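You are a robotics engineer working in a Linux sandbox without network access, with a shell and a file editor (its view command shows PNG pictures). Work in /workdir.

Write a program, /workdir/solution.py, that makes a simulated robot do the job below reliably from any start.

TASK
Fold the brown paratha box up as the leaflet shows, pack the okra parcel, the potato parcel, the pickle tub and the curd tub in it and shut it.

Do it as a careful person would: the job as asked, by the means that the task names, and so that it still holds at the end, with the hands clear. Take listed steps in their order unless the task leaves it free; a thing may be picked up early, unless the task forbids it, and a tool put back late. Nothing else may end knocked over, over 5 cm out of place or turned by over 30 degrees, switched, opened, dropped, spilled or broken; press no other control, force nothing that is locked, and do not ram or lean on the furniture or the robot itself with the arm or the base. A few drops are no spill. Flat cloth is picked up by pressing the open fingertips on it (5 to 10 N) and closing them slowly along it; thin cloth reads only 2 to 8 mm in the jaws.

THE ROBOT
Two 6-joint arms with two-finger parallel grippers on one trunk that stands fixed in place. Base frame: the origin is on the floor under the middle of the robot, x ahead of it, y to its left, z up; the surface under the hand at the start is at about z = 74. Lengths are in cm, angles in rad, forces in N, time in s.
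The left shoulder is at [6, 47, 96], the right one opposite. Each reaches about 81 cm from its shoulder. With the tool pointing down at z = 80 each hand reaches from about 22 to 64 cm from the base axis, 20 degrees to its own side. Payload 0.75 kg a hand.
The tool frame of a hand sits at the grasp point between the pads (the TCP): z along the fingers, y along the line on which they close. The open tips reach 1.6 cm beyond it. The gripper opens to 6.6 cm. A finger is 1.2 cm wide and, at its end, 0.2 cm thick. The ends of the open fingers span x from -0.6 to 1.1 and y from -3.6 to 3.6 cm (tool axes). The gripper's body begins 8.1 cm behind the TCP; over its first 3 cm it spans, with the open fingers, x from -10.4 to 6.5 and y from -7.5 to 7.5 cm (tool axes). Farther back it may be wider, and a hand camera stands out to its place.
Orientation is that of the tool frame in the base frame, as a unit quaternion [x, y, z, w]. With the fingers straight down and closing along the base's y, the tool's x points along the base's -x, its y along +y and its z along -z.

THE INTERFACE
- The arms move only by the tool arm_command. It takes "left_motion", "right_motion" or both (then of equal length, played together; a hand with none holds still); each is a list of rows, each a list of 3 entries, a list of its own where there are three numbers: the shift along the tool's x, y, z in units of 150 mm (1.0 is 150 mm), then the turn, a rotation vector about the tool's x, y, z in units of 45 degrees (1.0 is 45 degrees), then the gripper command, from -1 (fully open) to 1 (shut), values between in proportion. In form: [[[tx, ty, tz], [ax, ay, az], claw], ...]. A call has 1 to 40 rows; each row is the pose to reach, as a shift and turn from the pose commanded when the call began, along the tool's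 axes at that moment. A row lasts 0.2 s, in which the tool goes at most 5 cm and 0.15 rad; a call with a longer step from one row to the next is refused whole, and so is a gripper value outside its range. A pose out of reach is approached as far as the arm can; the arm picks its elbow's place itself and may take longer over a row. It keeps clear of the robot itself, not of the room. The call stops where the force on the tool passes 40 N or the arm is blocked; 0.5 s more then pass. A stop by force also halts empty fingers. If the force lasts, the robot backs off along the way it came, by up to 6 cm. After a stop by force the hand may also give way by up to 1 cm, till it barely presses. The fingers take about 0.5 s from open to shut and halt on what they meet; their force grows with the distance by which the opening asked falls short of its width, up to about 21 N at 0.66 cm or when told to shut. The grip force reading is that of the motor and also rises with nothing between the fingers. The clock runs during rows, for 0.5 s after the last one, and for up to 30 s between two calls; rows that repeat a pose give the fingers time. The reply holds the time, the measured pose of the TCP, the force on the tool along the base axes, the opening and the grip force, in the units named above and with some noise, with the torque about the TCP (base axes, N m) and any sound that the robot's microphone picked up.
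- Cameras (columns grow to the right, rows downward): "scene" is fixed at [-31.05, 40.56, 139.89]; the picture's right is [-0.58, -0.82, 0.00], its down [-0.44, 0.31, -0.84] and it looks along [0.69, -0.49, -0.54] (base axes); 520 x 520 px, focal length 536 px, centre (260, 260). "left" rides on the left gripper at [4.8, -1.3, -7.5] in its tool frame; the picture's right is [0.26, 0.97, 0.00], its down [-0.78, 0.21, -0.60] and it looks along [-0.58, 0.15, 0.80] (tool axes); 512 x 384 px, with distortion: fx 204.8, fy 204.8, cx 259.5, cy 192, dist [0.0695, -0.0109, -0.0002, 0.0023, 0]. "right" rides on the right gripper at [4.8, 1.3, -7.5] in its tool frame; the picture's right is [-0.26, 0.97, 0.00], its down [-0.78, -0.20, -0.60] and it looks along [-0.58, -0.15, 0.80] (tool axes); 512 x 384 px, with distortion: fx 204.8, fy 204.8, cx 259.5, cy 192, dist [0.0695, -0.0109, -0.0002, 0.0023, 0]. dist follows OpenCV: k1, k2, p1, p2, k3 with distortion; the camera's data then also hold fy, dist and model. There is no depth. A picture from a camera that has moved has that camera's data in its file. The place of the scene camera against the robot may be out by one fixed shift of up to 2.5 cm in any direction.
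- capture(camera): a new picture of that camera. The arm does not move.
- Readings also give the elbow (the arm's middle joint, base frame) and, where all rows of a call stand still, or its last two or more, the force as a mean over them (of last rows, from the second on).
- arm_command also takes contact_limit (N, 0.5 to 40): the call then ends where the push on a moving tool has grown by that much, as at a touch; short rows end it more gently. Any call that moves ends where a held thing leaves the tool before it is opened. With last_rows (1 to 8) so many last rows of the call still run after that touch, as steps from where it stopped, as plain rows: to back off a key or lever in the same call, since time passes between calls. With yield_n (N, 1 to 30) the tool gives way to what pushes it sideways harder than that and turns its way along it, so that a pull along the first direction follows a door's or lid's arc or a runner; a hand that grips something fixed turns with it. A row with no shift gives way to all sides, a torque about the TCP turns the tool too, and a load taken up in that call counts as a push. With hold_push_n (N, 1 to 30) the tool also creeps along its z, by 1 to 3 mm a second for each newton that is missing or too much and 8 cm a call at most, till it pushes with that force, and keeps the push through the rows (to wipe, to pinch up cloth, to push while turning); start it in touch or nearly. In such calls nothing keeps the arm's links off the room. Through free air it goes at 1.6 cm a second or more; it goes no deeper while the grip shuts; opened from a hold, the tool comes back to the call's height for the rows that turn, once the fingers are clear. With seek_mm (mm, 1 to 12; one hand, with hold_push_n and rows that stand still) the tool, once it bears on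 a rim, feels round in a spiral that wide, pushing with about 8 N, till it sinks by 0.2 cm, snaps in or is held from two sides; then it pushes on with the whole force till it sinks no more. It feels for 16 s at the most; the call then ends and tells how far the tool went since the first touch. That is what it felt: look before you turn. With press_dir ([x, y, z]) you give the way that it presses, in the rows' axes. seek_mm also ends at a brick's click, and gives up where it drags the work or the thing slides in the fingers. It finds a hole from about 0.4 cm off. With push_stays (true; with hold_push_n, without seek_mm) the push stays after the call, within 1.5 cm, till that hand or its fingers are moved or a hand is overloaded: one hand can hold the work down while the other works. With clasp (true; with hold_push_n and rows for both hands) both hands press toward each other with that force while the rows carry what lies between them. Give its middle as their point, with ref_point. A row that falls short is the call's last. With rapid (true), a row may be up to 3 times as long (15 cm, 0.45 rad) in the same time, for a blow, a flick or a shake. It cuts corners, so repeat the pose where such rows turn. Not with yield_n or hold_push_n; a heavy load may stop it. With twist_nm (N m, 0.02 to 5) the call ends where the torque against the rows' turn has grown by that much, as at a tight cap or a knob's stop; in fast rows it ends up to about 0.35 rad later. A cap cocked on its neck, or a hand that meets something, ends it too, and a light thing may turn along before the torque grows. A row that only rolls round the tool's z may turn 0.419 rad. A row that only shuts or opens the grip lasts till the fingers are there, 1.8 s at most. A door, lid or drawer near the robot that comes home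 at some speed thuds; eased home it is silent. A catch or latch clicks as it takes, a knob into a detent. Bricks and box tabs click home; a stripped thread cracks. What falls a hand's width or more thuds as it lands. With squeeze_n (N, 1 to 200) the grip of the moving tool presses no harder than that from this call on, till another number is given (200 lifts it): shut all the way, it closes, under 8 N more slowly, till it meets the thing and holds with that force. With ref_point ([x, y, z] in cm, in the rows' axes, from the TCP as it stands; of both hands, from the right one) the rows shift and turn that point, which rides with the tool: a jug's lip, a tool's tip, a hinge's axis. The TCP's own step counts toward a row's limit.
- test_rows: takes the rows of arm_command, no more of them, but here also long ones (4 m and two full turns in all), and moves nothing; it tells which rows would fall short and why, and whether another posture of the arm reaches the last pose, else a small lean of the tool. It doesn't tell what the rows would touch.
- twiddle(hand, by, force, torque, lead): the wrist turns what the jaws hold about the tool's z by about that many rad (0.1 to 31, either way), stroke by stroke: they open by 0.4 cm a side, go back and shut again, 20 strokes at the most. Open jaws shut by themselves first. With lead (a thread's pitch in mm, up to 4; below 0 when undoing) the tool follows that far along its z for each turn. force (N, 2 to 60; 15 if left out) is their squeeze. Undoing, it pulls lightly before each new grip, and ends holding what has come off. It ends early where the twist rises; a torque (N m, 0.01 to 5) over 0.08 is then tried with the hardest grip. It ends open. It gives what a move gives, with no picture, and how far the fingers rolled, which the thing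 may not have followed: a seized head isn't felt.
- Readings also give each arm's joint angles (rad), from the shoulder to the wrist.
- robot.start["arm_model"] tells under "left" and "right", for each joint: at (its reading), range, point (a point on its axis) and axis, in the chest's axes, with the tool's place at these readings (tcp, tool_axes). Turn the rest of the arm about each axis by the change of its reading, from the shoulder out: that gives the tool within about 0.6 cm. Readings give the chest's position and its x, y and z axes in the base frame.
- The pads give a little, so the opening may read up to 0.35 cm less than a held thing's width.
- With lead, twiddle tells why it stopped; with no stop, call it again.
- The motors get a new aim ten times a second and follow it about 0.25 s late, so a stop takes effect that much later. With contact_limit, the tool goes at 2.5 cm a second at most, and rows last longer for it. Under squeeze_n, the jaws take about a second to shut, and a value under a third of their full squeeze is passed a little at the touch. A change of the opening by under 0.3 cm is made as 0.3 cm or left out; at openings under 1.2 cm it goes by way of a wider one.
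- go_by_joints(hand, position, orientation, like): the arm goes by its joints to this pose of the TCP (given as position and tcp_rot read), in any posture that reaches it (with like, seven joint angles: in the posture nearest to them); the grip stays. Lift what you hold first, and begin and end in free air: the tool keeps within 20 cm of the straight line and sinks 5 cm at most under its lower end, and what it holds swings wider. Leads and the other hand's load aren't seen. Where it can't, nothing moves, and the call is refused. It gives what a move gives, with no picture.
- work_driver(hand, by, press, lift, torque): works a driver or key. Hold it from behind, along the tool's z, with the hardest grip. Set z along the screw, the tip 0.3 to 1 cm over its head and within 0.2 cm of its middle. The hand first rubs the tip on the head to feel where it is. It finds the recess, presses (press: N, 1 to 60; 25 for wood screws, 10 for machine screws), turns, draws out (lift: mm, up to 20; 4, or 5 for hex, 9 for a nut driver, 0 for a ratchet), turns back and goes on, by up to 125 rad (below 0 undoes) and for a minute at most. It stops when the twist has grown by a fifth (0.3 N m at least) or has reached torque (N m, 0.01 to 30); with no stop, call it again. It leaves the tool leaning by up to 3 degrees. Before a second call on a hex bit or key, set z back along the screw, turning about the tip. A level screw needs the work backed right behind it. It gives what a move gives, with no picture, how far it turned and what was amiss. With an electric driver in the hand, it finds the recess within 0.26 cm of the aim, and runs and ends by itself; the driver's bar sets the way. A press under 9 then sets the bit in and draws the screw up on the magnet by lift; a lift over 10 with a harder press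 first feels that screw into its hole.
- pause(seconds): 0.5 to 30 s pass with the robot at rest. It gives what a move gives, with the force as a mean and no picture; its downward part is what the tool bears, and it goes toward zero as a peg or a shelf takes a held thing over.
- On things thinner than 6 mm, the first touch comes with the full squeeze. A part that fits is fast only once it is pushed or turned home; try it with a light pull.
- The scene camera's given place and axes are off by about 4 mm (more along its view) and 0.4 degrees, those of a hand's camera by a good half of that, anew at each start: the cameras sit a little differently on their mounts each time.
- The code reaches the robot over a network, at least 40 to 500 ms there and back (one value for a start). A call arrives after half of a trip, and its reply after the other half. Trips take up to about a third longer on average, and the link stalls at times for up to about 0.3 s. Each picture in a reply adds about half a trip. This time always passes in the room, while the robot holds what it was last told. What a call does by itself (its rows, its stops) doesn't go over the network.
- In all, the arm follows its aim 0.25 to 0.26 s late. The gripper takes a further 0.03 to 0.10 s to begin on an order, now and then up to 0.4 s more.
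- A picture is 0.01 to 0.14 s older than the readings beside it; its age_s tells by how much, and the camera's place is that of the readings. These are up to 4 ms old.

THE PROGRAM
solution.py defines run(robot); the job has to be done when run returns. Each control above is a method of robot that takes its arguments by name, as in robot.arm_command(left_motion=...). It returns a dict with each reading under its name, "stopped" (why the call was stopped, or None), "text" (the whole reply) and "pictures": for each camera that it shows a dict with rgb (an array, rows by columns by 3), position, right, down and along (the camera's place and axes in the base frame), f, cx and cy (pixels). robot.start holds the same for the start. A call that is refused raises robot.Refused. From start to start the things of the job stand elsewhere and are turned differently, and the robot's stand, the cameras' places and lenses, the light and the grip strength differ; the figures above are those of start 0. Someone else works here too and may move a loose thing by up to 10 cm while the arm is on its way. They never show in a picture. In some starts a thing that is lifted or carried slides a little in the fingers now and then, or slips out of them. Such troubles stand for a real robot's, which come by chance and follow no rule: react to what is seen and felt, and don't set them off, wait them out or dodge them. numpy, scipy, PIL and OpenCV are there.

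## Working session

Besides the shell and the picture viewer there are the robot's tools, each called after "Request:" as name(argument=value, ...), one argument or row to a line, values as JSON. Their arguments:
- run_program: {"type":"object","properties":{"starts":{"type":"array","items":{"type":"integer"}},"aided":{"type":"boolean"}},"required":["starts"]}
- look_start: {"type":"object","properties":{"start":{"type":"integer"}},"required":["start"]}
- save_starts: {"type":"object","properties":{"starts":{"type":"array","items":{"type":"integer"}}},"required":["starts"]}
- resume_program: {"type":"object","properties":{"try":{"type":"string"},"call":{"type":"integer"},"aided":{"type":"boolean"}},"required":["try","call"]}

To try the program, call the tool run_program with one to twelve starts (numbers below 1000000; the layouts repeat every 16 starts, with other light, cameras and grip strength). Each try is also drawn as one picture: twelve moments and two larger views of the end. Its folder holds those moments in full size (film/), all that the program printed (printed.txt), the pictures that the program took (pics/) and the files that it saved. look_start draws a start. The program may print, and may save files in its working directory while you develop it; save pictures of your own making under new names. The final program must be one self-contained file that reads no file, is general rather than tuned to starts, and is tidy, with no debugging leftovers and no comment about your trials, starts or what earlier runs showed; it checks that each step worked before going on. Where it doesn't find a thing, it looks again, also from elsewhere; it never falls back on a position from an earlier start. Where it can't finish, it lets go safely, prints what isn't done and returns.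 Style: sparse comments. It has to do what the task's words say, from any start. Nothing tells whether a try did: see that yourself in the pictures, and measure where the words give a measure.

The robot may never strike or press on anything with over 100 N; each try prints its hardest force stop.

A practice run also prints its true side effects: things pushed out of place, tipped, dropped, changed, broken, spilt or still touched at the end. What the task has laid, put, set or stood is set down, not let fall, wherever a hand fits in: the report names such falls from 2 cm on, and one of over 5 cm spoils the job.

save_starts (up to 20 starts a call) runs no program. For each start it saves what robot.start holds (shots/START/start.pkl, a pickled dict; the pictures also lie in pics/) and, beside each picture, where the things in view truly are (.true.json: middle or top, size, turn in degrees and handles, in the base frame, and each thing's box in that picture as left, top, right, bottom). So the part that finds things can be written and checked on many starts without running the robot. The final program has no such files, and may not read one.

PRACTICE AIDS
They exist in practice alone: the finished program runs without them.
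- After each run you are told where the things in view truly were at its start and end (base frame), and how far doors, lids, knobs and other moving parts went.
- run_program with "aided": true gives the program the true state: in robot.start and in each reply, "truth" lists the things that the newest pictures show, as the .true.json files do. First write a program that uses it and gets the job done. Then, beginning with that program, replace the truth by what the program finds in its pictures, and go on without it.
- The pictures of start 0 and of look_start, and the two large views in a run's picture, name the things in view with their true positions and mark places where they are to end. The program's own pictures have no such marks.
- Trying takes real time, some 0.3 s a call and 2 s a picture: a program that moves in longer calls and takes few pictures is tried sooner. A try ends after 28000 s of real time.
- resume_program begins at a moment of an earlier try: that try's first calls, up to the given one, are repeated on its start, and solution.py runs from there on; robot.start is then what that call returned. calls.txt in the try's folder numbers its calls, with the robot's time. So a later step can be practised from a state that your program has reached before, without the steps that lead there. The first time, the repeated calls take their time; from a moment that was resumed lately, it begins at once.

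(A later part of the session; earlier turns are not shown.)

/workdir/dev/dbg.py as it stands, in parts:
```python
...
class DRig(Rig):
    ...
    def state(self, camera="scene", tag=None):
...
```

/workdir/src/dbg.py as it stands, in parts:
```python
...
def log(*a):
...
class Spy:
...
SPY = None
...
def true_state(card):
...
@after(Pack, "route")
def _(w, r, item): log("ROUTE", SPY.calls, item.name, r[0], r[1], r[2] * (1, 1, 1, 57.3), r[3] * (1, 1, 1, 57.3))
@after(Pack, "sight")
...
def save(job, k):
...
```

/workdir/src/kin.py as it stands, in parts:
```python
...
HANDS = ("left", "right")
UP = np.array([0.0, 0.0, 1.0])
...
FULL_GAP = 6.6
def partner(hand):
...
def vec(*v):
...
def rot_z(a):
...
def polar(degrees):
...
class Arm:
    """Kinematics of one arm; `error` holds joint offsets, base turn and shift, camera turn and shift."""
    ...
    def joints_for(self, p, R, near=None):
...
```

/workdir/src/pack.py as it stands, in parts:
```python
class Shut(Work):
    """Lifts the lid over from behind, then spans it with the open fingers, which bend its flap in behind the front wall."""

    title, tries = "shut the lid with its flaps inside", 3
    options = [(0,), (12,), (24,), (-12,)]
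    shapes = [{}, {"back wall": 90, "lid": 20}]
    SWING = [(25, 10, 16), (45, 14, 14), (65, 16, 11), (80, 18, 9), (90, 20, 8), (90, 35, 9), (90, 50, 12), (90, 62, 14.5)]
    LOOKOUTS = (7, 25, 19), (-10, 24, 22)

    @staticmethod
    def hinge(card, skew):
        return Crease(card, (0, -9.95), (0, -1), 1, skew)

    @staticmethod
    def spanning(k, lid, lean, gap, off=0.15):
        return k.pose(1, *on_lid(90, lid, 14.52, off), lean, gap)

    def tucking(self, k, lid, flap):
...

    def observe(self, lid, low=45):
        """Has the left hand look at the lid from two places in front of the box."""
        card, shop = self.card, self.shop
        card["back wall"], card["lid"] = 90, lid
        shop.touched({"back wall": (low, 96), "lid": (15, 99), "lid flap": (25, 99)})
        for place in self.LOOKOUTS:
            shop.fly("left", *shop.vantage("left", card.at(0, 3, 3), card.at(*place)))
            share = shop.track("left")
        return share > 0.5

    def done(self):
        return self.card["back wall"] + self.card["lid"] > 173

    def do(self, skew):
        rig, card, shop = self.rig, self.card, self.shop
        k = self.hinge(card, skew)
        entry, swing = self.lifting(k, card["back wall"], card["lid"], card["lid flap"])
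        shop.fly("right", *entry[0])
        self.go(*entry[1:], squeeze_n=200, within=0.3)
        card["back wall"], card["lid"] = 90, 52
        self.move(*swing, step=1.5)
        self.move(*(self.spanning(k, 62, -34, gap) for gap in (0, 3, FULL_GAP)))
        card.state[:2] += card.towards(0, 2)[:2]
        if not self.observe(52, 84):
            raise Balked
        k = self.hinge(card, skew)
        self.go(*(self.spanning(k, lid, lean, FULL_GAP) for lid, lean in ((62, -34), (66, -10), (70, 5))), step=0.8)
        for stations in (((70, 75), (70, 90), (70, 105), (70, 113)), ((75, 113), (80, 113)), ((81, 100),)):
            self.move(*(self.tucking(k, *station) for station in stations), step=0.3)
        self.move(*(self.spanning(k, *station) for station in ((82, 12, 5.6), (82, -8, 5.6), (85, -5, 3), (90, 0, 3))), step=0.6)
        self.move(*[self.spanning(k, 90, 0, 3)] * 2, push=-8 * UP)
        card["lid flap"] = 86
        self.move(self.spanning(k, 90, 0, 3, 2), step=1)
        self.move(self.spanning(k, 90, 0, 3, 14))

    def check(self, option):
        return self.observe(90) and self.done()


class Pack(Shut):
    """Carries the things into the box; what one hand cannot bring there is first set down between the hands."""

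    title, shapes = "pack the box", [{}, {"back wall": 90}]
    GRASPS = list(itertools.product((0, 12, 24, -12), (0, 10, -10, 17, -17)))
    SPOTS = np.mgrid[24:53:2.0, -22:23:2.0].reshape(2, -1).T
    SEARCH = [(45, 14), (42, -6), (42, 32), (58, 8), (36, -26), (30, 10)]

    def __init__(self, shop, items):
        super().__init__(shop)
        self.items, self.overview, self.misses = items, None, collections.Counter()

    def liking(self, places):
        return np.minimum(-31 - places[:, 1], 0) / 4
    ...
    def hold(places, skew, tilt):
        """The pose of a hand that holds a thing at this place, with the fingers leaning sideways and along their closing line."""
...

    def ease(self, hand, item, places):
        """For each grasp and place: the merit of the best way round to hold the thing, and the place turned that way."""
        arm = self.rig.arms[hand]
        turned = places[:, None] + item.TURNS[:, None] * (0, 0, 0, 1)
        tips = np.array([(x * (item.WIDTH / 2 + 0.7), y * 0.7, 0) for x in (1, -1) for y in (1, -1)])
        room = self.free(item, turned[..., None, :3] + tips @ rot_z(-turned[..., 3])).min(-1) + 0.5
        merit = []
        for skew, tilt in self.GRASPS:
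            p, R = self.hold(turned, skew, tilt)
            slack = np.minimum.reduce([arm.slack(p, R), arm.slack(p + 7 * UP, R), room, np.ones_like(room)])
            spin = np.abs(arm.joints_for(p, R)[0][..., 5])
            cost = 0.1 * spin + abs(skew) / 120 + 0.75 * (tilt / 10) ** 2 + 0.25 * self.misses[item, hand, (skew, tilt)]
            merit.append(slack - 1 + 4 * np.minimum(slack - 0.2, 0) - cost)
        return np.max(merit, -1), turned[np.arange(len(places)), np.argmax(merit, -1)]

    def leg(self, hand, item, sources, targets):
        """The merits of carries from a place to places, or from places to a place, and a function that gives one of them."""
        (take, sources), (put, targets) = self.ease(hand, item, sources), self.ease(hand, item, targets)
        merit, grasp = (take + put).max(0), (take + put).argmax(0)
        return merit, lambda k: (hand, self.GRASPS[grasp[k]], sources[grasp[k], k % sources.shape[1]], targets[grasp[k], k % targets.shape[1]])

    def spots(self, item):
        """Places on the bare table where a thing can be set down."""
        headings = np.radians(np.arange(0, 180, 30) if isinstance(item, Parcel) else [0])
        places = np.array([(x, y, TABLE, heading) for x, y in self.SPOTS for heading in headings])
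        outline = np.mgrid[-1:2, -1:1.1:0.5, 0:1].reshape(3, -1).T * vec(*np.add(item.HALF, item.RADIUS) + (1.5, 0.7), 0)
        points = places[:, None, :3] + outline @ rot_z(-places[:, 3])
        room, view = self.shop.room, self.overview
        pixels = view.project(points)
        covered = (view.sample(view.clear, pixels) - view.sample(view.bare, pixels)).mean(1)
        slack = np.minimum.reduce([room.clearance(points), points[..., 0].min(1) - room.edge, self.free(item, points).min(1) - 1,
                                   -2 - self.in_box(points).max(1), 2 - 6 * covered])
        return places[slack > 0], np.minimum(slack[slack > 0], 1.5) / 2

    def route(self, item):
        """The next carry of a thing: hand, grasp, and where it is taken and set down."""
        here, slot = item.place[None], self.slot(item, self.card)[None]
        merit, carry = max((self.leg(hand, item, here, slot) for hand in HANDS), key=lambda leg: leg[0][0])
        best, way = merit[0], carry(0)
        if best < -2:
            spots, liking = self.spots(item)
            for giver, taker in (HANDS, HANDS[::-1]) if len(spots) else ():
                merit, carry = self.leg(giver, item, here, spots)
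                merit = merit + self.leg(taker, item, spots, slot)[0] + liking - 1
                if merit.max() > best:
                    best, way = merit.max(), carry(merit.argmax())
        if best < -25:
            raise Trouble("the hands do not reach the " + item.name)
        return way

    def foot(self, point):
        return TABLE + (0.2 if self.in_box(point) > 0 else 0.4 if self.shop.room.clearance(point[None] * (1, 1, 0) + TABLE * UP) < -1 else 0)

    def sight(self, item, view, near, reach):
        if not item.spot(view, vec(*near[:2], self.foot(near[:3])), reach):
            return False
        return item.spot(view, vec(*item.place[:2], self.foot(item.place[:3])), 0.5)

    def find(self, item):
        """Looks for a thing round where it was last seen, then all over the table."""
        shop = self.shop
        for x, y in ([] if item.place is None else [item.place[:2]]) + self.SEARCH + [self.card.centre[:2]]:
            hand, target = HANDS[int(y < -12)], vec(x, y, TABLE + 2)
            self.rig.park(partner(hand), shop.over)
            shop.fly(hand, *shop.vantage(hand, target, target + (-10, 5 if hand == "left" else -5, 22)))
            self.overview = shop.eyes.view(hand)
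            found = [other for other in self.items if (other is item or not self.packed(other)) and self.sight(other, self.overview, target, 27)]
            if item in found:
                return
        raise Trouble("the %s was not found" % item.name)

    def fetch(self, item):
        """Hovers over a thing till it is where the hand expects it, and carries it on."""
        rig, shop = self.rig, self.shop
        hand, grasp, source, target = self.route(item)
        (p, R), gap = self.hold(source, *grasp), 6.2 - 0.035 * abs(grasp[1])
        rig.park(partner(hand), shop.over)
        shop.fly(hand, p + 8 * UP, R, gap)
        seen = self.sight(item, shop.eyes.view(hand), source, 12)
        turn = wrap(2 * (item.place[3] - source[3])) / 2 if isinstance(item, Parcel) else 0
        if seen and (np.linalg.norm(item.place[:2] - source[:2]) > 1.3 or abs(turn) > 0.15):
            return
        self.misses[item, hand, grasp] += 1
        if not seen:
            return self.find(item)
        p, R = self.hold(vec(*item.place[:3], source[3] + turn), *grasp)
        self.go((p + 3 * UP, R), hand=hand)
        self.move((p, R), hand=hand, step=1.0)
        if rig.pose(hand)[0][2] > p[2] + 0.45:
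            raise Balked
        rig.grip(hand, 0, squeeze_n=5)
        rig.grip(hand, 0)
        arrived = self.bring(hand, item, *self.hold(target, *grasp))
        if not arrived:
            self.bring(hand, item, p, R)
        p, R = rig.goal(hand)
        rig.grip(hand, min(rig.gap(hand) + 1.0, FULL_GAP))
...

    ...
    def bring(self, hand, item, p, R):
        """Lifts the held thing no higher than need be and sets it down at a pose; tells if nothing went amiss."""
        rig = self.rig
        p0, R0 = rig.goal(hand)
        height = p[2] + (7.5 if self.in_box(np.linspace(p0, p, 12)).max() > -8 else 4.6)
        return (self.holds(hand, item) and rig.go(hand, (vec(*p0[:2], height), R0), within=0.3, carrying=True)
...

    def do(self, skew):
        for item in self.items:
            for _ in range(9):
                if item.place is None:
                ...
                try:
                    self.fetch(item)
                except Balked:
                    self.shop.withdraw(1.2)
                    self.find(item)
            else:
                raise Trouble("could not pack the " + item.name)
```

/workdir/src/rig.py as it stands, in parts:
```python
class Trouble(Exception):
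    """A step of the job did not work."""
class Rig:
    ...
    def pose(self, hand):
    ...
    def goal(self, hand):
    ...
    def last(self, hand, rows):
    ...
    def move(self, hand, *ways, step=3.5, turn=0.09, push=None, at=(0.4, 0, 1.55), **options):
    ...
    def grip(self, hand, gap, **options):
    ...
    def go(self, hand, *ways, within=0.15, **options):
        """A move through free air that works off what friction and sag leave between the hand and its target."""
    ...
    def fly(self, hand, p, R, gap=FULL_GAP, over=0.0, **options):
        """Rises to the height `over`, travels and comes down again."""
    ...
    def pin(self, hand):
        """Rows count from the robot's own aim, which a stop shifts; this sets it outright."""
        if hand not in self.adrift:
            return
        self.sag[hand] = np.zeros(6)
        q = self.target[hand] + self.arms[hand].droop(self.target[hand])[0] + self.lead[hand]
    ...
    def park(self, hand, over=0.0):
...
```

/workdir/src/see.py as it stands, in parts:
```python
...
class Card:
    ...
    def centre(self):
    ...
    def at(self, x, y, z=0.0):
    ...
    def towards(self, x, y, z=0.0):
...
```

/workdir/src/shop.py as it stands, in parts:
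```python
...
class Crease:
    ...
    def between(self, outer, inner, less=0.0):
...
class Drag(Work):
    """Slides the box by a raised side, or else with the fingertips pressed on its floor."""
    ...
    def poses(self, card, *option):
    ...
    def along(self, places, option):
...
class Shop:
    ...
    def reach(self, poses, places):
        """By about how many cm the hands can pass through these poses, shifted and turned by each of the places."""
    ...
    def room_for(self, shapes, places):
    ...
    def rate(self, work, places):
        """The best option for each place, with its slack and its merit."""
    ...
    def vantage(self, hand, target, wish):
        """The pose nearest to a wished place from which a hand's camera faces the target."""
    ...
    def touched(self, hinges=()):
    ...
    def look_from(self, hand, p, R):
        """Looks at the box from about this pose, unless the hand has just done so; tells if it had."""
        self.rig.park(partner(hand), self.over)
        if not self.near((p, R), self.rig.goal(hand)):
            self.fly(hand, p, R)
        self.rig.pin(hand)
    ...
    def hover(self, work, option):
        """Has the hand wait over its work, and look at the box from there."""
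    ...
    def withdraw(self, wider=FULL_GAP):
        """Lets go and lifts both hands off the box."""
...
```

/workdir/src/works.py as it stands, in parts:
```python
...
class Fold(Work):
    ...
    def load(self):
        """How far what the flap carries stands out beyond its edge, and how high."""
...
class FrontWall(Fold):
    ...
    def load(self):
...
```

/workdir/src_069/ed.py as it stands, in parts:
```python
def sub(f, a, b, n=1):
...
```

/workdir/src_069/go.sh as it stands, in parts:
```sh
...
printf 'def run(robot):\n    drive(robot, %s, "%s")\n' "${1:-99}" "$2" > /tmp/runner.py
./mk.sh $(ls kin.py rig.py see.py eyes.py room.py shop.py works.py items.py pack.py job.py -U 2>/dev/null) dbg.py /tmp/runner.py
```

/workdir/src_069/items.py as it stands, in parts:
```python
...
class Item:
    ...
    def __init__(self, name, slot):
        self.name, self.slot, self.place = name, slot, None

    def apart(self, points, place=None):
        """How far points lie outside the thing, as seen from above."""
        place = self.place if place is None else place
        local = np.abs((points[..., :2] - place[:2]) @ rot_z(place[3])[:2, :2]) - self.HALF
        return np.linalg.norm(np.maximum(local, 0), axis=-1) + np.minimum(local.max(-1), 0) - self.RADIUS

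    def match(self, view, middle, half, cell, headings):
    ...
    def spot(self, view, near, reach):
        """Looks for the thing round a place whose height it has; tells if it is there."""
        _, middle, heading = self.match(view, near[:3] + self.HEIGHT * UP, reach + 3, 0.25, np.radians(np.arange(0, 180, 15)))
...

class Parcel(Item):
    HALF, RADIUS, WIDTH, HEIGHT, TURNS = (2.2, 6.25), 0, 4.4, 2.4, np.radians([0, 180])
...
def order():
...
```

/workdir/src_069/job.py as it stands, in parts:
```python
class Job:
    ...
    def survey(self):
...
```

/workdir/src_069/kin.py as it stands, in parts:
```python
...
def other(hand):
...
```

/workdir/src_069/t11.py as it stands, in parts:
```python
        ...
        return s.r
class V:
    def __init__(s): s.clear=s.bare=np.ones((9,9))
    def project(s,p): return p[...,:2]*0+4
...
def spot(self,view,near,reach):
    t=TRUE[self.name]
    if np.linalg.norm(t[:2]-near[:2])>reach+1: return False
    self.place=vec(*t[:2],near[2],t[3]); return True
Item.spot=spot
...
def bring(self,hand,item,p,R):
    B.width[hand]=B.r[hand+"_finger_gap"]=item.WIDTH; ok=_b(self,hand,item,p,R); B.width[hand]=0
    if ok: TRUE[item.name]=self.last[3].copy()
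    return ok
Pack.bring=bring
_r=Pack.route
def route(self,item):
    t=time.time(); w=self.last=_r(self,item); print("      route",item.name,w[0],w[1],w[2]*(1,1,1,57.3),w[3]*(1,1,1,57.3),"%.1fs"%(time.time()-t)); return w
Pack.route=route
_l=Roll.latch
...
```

```bash
cd /workdir/src; cat > /tmp/e1.py <<'EOF'
from ed import *
sub("rig.py", '''        if hand not in self.adrift:
            return
''', '''        if hand not in self.adrift or self.load[partner(hand)].any():
            return
''')
sub("shop.py", '''        self.rig.park(partner(hand), self.over)
        if not self.near''', '''        self.rig.park(partner(hand), self.over)
        self.rig.pin(partner(hand))
        if not self.near''')

between("pack.py", "    def observe(self, lid, low=45):", "    def done(self):", '''    def observe(self, lowest, *guesses):
        """Has the left hand look at the lid from two places in front of the box; tells if it was made out."""
        card, shop, was = self.card, self.shop, self.card.state
        for wall, lid in guesses:
            card.state = was.copy()
            card["back wall"], card["lid"] = wall, lid
            shop.touched(dict(self.LOOSE, **{"back wall": (lowest, 96)}))
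            for place in self.LOOKOUTS:
                shop.fly("left", *shop.vantage("left", card.at(0, 3, 3), card.at(*place)))
                share = shop.track("left")
            if share > 0.5:
                break
        self.rig.park("left", shop.over)
        return share > 0.5

''')
sub("pack.py", '''    LOOKOUTS = (7, 25, 19), (-10, 24, 22)
''', '''    LOOKOUTS = (7, 25, 19), (-10, 24, 22)
    LOOSE, SPRUNG = {"back wall": (0, 96), "lid": (15, 99), "lid flap": (0, 99)}, (25, 38)
''')
sub("pack.py", '''        return self.card["back wall"] + self.card["lid"] > 173

    def do(self, skew):
        rig, card, shop = self.rig, self.card, self.shop
        k = self.hinge(card, skew)
''', '''        return self.card["back wall"] + self.card["lid"] > 173 and self.card["lid flap"] > 60

    def do(self, skew):
        card, shop = self.card, self.shop
        k = self.hinge(card, skew)
''')
sub("pack.py", '''        card["back wall"], card["lid"] = 90, 52
        self.move(*swing, step=1.5)
        self.move(*(self.spanning(k, 62, -34, gap) for gap in (0, 3, FULL_GAP)))
        card.state[:2] += card.towards(0, 2)[:2]
        if not self.observe(52, 84):
            raise Balked
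        k = self.hinge(card, skew)
        self.go(''', '''        try:
            self.move(*swing, step=1.5)
            self.move(*(self.spanning(k, 62, -34, gap) for gap in (0, 3, FULL_GAP)))
            card.state[:2] += card.towards(0, 2)[:2]
            if not self.observe(84, (90, 52)):
                raise Balked
            self.tuck(self.hinge(card, skew))
        except Balked:
            card["back wall"], card["lid"] = self.SPRUNG
            shop.touched(self.LOOSE)
            raise

    def tuck(self, k):
        self.go(''')
sub("pack.py", '''        card["lid flap"] = 86
''', '''        self.card["lid flap"] = 86
''')
sub("pack.py", "return self.observe(90) and self.done()", "return self.observe(0, (90, 90), self.SPRUNG) and self.done()")

# pack
sub("pack.py", '''    GRASPS = list(itertools.product((0, 12, 24, -12), (0, 10, -10, 17, -17)))
''', '''    GRASPS = list(itertools.product((0, 12, 24, -12), (0, 5, -5)))
    HAULS = list(itertools.product((0, 12, -12), (10, 13, 16, 19, 22, -10, -13, -16, -19, -22)))
''')
sub("pack.py", '''    def ease(self, hand, item, places):
        """For each grasp and place: the merit of the best way round to hold the thing, and the place turned that way."""
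        arm = self.rig.arms[hand]
        turned''', '''    def spare(self, hand, places, grasp):
        p, R = self.hold(places, *grasp)
        return np.minimum(self.rig.arms[hand].slack(p, R), self.rig.arms[hand].slack(p + 7 * UP, R))

    def ease(self, hand, item, places):
        """For each grasp and place: the merit of the best way round to hold the thing, and the place turned that way."""
        turned''')
sub("pack.py", '''            p, R = self.hold(turned, skew, tilt)
            slack = np.minimum.reduce([arm.slack(p, R), arm.slack(p + 7 * UP, R), room, np.ones_like(room)])
            spin = np.abs(arm.joints_for(p, R)[0][..., 5])
            cost = 0.1 * spin + abs(skew) / 120 + 0.75 * (tilt / 10) ** 2 + 0.25''', '''            slack = np.minimum(self.spare(hand, turned, (skew, tilt)), np.minimum(room, 1))
            spin = np.abs(self.rig.arms[hand].joints_for(*self.hold(turned, skew, tilt))[0][..., 5])
            cost = 0.1 * spin + abs(skew) / 120 + abs(tilt) / 6 + 0.25''')
sub("pack.py", '''        return merit, lambda k: (hand, self.GRASPS[grasp[k]], sources[grasp[k], k % sources.shape[1]], targets[grasp[k], k % targets.shape[1]])
''', '''        return merit, lambda k: Carry(item, hand, self.GRASPS[grasp[k]], *(ends[grasp[k], k % ends.shape[1]] for ends in (sources, targets)))
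''')
between("pack.py", "    def route(self, item):", "    def foot(self, point):", '''    def carry(self, item, aside=False):
        """The next carry of a thing on its way into the box; with `aside`, one that ends on the table."""
        here, slot = item.place[None], self.slot(item, self.card)[None]
        merit, carry = max((self.leg(hand, item, here, slot) for hand in HANDS), key=lambda leg: leg[0][0])
        best, way = -np.inf if aside else merit[0], carry(0)
        spots, liking = self.spots(item) if best < -2 else ([], [])
        if len(spots):
            onward = np.maximum(*(self.leg(hand, item, spots, slot)[0] for hand in HANDS)) + liking - 1
            for hand in HANDS:
                merit, carry = self.leg(hand, item, here, spots)
                if (merit + onward).max() > best:
                    best, way = (merit + onward).max(), carry((merit + onward).argmax())
        if best < -25:
            raise Trouble("the hands do not reach the " + item.name)
        return way

    def haul(self, item):
        """For a thing that only leaning fingers reach: a slide along their closing line, till they can stand upright."""
        ways = []
        for hand, turn, (skew, tilt) in itertools.product(HANDS, item.TURNS, self.HAULS):
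            source = item.place + (0, 0, 0, turn)
            targets = source - np.sign(tilt) * np.arange(1.5, 12, 0.25)[:, None] * vec(*polar(math.degrees(source[3])), 0, 0)
            near, slack = self.spare(hand, targets, (skew, 0)) > 0.6, self.spare(hand, source, (skew, tilt))
            if near.any() and slack > -0.2:
                cost = abs(tilt) / 10 + abs(skew) / 120 + near.argmax() / 40 + 0.25 * self.misses[item, hand, (skew, tilt)]
                ways.append((cost - 3 * min(slack, 0.2), Carry(item, hand, (skew, tilt), source, targets[near.argmax()])))
        if not ways:
            raise Trouble("the hands do not reach the " + item.name)
        return min(ways, key=lambda way: way[0])[1]

    def route(self, item):
        """What to move next for the sake of a thing: the thing itself, or another that bars its way."""
        turned = item.place + item.TURNS[:, None] * (0, 0, 0, 1)
        if max(self.spare(hand, turned, grasp).max() for hand in HANDS for grasp in self.GRASPS) > 0:
            return self.carry(item)
        way = self.haul(item)
        track = item.outline(np.linspace(way.source, way.target, 6), 0.6, 0)
        barring = [other for other in self.items if other is not item and other.place is not None and other.apart(track).min() < 0]
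        return self.carry(barring[0], aside=True) if barring else way

''')
sub("pack.py", '''        outline = np.mgrid[-1:2, -1:1.1:0.5, 0:1].reshape(3, -1).T * vec(*np.add(item.HALF, item.RADIUS) + (1.5, 0.7), 0)
        points = places[:, None, :3] + outline @ rot_z(-places[:, 3])
        room, view = self.shop.room, self.overview
''', '''        points, room, view = item.outline(places, 1.5, 0.7), self.shop.room, self.overview
''')
between("pack.py", "    def sight(self, item, view, near, reach):", "    def find(self, item):", '''    def sight(self, item, view, near, reach):
        """Looks for a thing round a place, but not where another one has shown more plainly; tells if it is there."""
        score, place = item.spot(view, vec(*near[:2], self.foot(near[:3])), reach)
        if score > 0.55:
            score, place = item.spot(view, vec(*place[:2], self.foot(place[:3])), 0.5)
        rivals = [other.score for other in self.items if other is not item and other.place is not None and other.apart(place) < 1.5]
        if score <= max(rivals + [0.55]):
            return False
        item.score, item.place = score, place
        return True

''')
sub("pack.py", '''    def fetch(self, item):
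        """Hovers over a thing till it is where the hand expects it, and carries it on."""
        rig, shop = self.rig, self.shop
        hand, grasp, source, target = self.route(item)
''', '''    def fetch(self, item, hand, grasp, source, target):
        """Hovers over a thing, and moves it if it is where the hand expects it."""
        rig, shop = self.rig, self.shop
''')
sub("pack.py", '''        p, R = self.hold(vec(*item.place[:3], source[3] + turn), *grasp)
''', '''        source = vec(*item.place[:3], source[3] + turn)
        p, R = self.hold(source, *grasp)
''')
sub("pack.py", '''        arrived = self.bring(hand, item, *self.hold(target, *grasp))
        if not arrived:
            self.bring(hand, item, p, R)
''', '''        if grasp in self.HAULS:
            stations = zip(np.linspace(source, target, 7)[1:], np.linspace(grasp[1], 0, 7)[1:])
            arrived = rig.go(hand, *(self.hold(place, grasp[0], tilt) for place, tilt in stations), step=0.6, within=0.3)
        elif not (arrived := self.bring(hand, item, *self.hold(target, *grasp))):
            self.bring(hand, item, p, R)
''')
sub("pack.py", "else 4.6)", "else 4.9)")
sub("pack.py", "for _ in range(9):", "for _ in range(12):")
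sub("pack.py", '''                try:
                    self.fetch(item)
                except Balked:
                    self.shop.withdraw(1.2)
                    self.find(item)
''', '''                way = self.route(item)
                try:
                    self.fetch(*way)
                except Balked:
                    self.shop.withdraw(1.2)
                    self.find(way.item)
''')
sub("pack.py", '''class Pack(Shut):
''', '''Carry = collections.namedtuple("Carry", "item hand grasp source target")


class Pack(Shut):
''')
sub("items.py", '''        self.name, self.slot, self.place = name, slot, None

    def apart(self, points, place=None):
        """How far points lie outside the thing, as seen from above."""
        place = self.place if place is None else place
        local = np.abs((points[..., :2] - place[:2]) @ rot_z(place[3])[:2, :2]) - self.HALF
''', '''        self.name, self.slot, self.place, self.score = name, slot, None, 0

    def outline(self, places, *margins):
        """Points that cover the thing at each of these places."""
        grid = np.mgrid[-1:2, -1:1.1:0.5, 0:1].reshape(3, -1).T * vec(*np.add(self.HALF, self.RADIUS) + margins, 0)
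        return places[:, None, :3] + grid @ rot_z(-places[:, 3])

    def apart(self, points):
        """How far points lie outside the thing, as seen from above."""
        local = np.abs((points[..., :2] - self.place[:2]) @ rot_z(self.place[3])[:2, :2]) - self.HALF
''')
between("items.py", '        """Looks for the thing round a place whose height it has; tells if it is there."""', "class Parcel(Item):", '''        """The score and the place of the best match round a place whose height the thing has."""
        _, middle, heading = self.match(view, near[:3] + self.HEIGHT * UP, reach + 3, 0.25, np.radians(np.arange(0, 180, 15)))
        score, middle, heading = self.match(view, middle, 3.5, 0.1, heading + np.radians(np.arange(-10, 11, 2)))
        return score, vec(*middle[:2], near[2], heading)


''')
sub("dbg.py", '''log("ROUTE", SPY.calls, item.name, r[0], r[1], r[2] * (1, 1, 1, 57.3), r[3] * (1, 1, 1, 57.3))''', '''log("ROUTE", SPY.calls, r[0].name, r[1], r[2], r[3] * (1, 1, 1, 57.3), r[4] * (1, 1, 1, 57.3))''')
sub("t11.py", '''    if np.linalg.norm(t[:2]-near[:2])>reach+1: return False
    self.place=vec(*t[:2],near[2],t[3]); return True''', '''    if np.linalg.norm(t[:2]-near[:2])>reach+1: return 0,vec(*near[:3],0)
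    return 0.9,vec(*t[:2],near[2],t[3])''')
sub("t11.py", '''    if ok: TRUE[item.name]=self.last[3].copy()
    return ok
Pack.bring=bring
''', '''    return ok
Pack.bring=bring
_rc=Pack.recheck
def recheck(self,view): TRUE[self.last[0].name]=self.last[4].copy()
Pack.recheck=recheck
''')
sub("t11.py", '''print("      route",item.name,w[0],w[1],w[2]*(1,1,1,57.3),w[3]*(1,1,1,57.3)''', '''print("      route",w[0].name,w[1],w[2],w[3]*(1,1,1,57.3),w[4]*(1,1,1,57.3)''')
sub("t11.py", '''class V:
''', '''    def go_by_joints(s,hand,position,orientation,like):
        s.q[hand]=np.array(like)[Arm.USED]; s.calls+=1
        s.r=dict(s.r,stopped=None,text=""); s.r[hand+"_joint angles"]=list(like); s.r[hand+"_position"]=list(position); return s.r
class V:
''')
EOF
python3 /tmp/e1.py 2>&1 || PYTHONPATH=. python3 /tmp/e1.py; cat ed.py; ls /tmp/room*.pkl | wc -l; nproc
```

```text
Traceback (most recent call last):
  File "/tmp/e1.py", line 1, in <module>
    from ed import *
ModuleNotFoundError: No module named 'ed'
def sub(f, a, b, n=1):
    s=open(f).read(); assert s.count(a)>=1, (f,a); assert n==0 or s.count(a)==n, (f,a,s.count(a)); open(f,"w").write(s.replace(a,b))
def between(f,a,b,new):
    s=open(f).read(); i=s.index(a); j=s.index(b,i) if b else len(s); open(f,"w").write(s[:i]+new+s[j:])
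8
2
```

```bash
cd /workdir/src; ls /tmp/room*.pkl; (python3 t11.py 4,0 > /tmp/o1.txt 2>&1 &  python3 t11.py 5,2 > /tmp/o2.txt 2>&1; wait); cat /tmp/o1.txt /tmp/o2.txt | cut -c1-220
```

```text
/tmp/room0.pkl
/tmp/room13.pkl
/tmp/room2.pkl
/tmp/room3.pkl
/tmp/room4.pkl
/tmp/room5.pkl
/tmp/room7.pkl
/tmp/room8.pkl
4 [ 42.96 -26.1   -5.82]
    fold the right side (0, 5) slack -0.7 room 4.9 -> [ 46. -28.  -8.] (0, 0, 9.6) 1.5s
    wall over and latch it (-25, 12) slack -4.3 room 8.3 -> [ 38. -18. -24.] (0, 0, 9.6) 1.9s
    fold the left lid wing (10, 2) slack -1.9 room 3.5 -> [ 43. -14. -24.] (0, 0, 9.6) 2.5s
    fold the lid flap (0, 2) slack -0.3 room 1.9 -> [ 44. -14. -12.] (0, 0, 9.6) 2.5s
    old the right lid wing (-10, 2) slack -3.9 room 4.4 -> [ 49. -16.  -4.] (0, 0, -9.6) 2.1s
    t the back ears square (-35, -12, 25) slack -2.0 room 4.2 -> [ 44. -12. -20.] (0, 0, -9.6) 3.3s
    raise the back wall (-25, -12) slack -3.1 room 4.3 -> [ 36. -12.  16.] (0, 0, 9.6) 2.1s
    pack the box (0,) slack 0.9 room 5.5 -> [ 35. -26.  20.] (0, 0, 9.6) 1.5s
      route potato parcel left (0, 0) [ 58.    18.1   74.4  329.02] [34.  0. 74.  0.] 0.2s
      route okra parcel left (0, -19) [ 63.8   14.5   74.4  148.01] [ 57.65  18.34  74.4  148.01] 0.0s
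      route okra parcel left (-12, 0) [ 57.65  18.34  74.4  148.01] [42. -2. 74.  0.] 0.1s
      route okra parcel right (0, 0) [ 42.    -2.    74.   180.01] [ 36.99 -31.45  74.2  110.06] 0.0s
      route potato parcel right (0, 0) [ 34.     0.    74.   180.01] [ 34.98 -25.95  74.2  110.06] 0.0s
      route pickle tub left (24, 0) [ 57.6    3.9   74.4  209.02] [34.    4.   74.   90.01] 0.1s
      route pickle tub right (0, 0) [ 34.     4.    74.   150.01] [ 36.59 -19.56  74.2  170.07] 0.0s
      route curd tub left (-12, 0) [ 51.4    7.7   74.4  419.03] [34. -2. 74. 30.] 0.2s
      route curd tub right (0, 0) [ 34.    -2.    74.   150.01] [ 29.64 -22.1   74.2  170.07] 0.0s
   sides 89/461/14 ears 48/360/8 inner_wall 37/215/7 front_wall 20/108/5 roll 44/185/5 lid_flaps 105/574/18 back_ears 23/163/5 back_wall 24/168/5 pack 111/623/21 shut 20/198/5
0 [ 30.64 -18.85 -36.57]
    fold the right side (20, 5) slack 0.4 room -7.7 -> [ 40. -30.   0.] (0, 0, 9.6) 1.1s
    wall over and latch it (-33, 12) slack -2.6 room 5.1 -> [ 36. -16. -28.] (0, 0, 9.6) 1.5s
    fold the left lid wing (20, 2) slack -1.1 room 4.2 -> [ 40.  -4. -20.] (0, 0, -9.6) 1.7s
    old the right lid wing (20, 2) slack -3.0 room -2.1 -> [39. -5.  0.] (0, 0, -9.6) 1.3s
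    raise the back wall (-25, 0) slack -3.3 room 4.0 -> [ 35. -12.  16.] (0, -5, 9.6) 1.2s
    pack the box (0,) slack 1.1 room 4.5 -> [ 35. -26.  20.] (0, 0, 9.6) 1.2s
      route okra parcel left (0, 0) [43.9 25.2 74.4 56. ] [28.  0. 74.  0.] 0.1s
      route okra parcel right (0, 0) [ 28.     0.    74.   180.01] [ 36.99 -31.45  74.2  110.06] 0.0s
      route potato parcel left (0, 0) [40.2 19.5 74.4 58. ] [28.  0. 74.  0.] 0.1s
      route potato parcel right (0, 0) [ 28.     0.    74.   180.01] [ 34.98 -25.95  74.2  110.06] 0.0s
      route pickle tub left (0, 0) [54.4 18.8 74.4 57. ] [34. -2. 74. 30.] 0.2s
      route pickle tub right (0, 0) [ 34.    -2.    74.   150.01] [ 36.59 -19.56  74.2  170.07] 0.0s
      route curd tub left (0, 0) [50.5 12.7 74.4 57. ] [34. -2. 74. 30.] 0.2s
      route curd tub right (0, 0) [ 34.    -2.    74.   150.01] [ 29.64 -22.1   74.2  170.07] 0.0s
   sides 89/460/14 ears 48/345/8 inner_wall 37/216/7 front_wall 20/108/5 roll 44/188/5 lid_flaps 98/556/17 back_ears 16/132/4 back_wall 24/164/5 pack 105/559/19 shut 20/201/5
5 [ 49.79 -27.42   9.14]
    fold the right side (0, -5) slack 0.6 room 0.2 -> [ 47. -32.   8.] (0, 0, 4) 1.4s
    wall over and latch it (-25, 12) slack -3.2 room 10.6 -> [ 37. -18. -24.] (0, 0, 9.6) 1.8s
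    fold the left lid wing (-10, -2) slack -2.1 room 2.5 -> [ 45. -20. -28.] (0, 0, 9.6) 2.5s
    fold the lid flap (0, 2) slack -0.8 room 1.8 -> [ 46. -20. -20.] (0, 0, 9.6) 2.4s
    old the right lid wing (-10, 2) slack -4.6 room 3.9 -> [ 49. -20.  -8.] (0, 0, -9.6) 2.1s
    t the back ears square (-35, -12, 25) slack -4.6 room 4.1 -> [ 35. -16.  -4.] (0, -5, 9.6) 3.3s
    pack the box (-12,) slack 1.0 room 2.9 -> [ 46. -29. -24.] (0, 0, 9.6) 1.3s
      route potato parcel left (0, 0) [ 53.    14.4   74.4  138.01] [34.  0. 74.  0.] 0.1s
      route okra parcel left (0, 13) [ 58.     9.8   74.4  316.02] [ 54.4   13.27  74.4  316.02] 0.0s
      route okra parcel left (24, 0) [ 54.4   13.27  74.4  316.02] [ 44.    -8.    74.   240.02] 0.1s
      route okra parcel right (0, 0) [ 44.    -8.    74.   420.03] [ 43.63 -34.3   74.2   65.94] 0.0s
      route potato parcel right (0, 0) [ 34.     0.    74.   180.01] [ 46.02 -28.95  74.2   65.94] 0.0s
      route pickle tub right (24, 0) [ 49.8    0.6   74.4  347.03] [ 51.62 -25.49  74.2  155.95] 0.0s
      route curd tub right (24, 0) [ 44.5    5.5   74.4  287.02] [ 44.86 -22.47  74.2  125.95] 0.0s
   sides 87/472/15 ears 48/362/8 inner_wall 37/212/7 front_wall 20/108/5 roll 44/188/5 lid_flaps 105/579/18 back_ears 23/168/5 back_wall 16/116/3 pack 85/509/17 shut 20/204/5
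2 [ 35.12 -37.     3.26]
    fold the left side (20, 2) slack 1.6 room -0.5 -> [ 32. -32. -24.] (0, 0, 4) 1.4s
    fold the right side (20, 5) slack -1.4 room -5.3 -> [ 40. -30.  -4.] (0, 0, 9.6) 0.8s
    wall over and latch it (-33, 12) slack -2.3 room 4.1 -> [ 33. -20.   0.] (0, 0, 9.6) 1.0s
    fold the left lid wing (20, 2) slack -2.4 room 4.8 -> [ 40. -20. -16.] (0, 0, 9.6) 0.9s
    old the right lid wing (10, 2) slack -2.3 room -0.2 -> [ 39. -29.   8.] (0, 0, 9.6) 1.0s
    t the back ears square (-35, -12, 25) slack -12.1 room 4.1 -> [ 33. -18.  -4.] (0, 0, 9.6) 1.6s
    pack the box (0,) slack 2.0 room 3.0 -> [ 35. -26.  20.] (0, 0, 9.6) 0.9s
      route okra parcel right (12, 0) [ 44.2    1.4   74.4  279.02] [ 36.99 -31.45  74.2  110.06] 0.0s
      route potato parcel left (0, 0) [ 43.     8.1   74.4  101.01] [26. -6. 74. 60.] 0.1s
      route potato parcel right (0, 0) [26. -6. 74. 60.] [ 34.98 -25.95  74.2  110.06] 0.0s
      route pickle tub right (0, 0) [ 32.1   -1.    74.4  160.01] [ 36.59 -19.56  74.2  170.07] 0.0s
      route curd tub right (0, 0) [ 30.8    6.1   74.4  220.02] [ 29.64 -22.1   74.2  170.07] 0.0s
   sides 93/495/15 ears 48/345/8 inner_wall 37/218/7 front_wall 20/108/5 roll 44/190/5 lid_flaps 98/543/17 back_ears 23/169/5 back_wall 16/115/3 pack 68/366/13 shut 20/200/5
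```

```bash
cd /workdir/src; cat > /tmp/probe.py <<'EOF'
def run(robot):
    global SPY
    SPY = Spy(robot); job = SPY.job = Job(SPY)
    job.survey(); save(job, 1)
    shop, rig, card = job.shop, job.rig, job.shop.card
    try:
        drag = Drag(shop); here = card.place
        drag.options = [o for o in drag.options if abs(o[2]) < 9]
        for n in range(2):
            here = card.place
            places = shop.PLACES[shop.room_for([{}], shop.PLACES) > 0.5]
            b, s, m = shop.rate(drag, places)
            d = np.abs(np.linalg.norm((places - here)[:, :2], axis=1) - 7) + 20 * np.abs(np.abs((places - here)[:, 2]) - 0.3) - np.minimum(m, 0)
            for k in np.argsort(d)[:300]:
                hold = drag.options[b[k]]; way = np.linspace(here, places[k], 9)
                if shop.room_for([{}], way[1:]).min() > min(0, shop.room_for([{}], here[None])[0]) - 0.3 and shop.reach(drag.along(way, hold), np.zeros((1, 3))) > 0: break
            log("DRAG", here * (1, 1, 57.3), "->", places[k] * (1, 1, 57.3), hold)
            shop.hover(drag, hold); drag.do(places[k], *hold)
            shop.look_from("right", *drag.poses(card, *hold)[0][1:])
            log("DRAGGED off by", (true_state(card)[[0, 1, 5]] - places[k]) * (1, 1, 57.3))
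        log("PINTEST right", rig.pose("right")[0], "left", rig.pose("left")[0])
        rig.adrift = set(HANDS); rig.pin("left")
        log("PINTEST right", rig.pose("right")[0], "left", rig.pose("left")[0])
        rig.grip("right", 6.6); log("PINTEST right", rig.pose("right")[0], rig.goal("right")[0])
        rig.pin("right"); log("PINTEST right", rig.pose("right")[0], rig.goal("right")[0])
        if card.centre[0] > 0:
            pack = Pack(shop, order()); item = pack.items[0]
            pack.find(item)
            if item.place[0] > 55:
                for n in range(4):
                    way = pack.route(item)
                    if way.hand == "right": break
                    try: pack.fetch(*way)
                    except Balked:
                        shop.withdraw(1.2); pack.find(way.item)
    except Exception:
        log(traceback.format_exc())
    log("END")
EOF
cat mk.sh; ./mk.sh kin.py rig.py see.py eyes.py room.py shop.py works.py items.py pack.py job.py dbg.py /tmp/probe.py; python3 -c "import ast;ast.parse(open('/workdir/solution.py').read())"
```

```text
#!/bin/bash
cd /workdir/src; cat "$@" > ../solution.py; python3 -m py_compile ../solution.py
```

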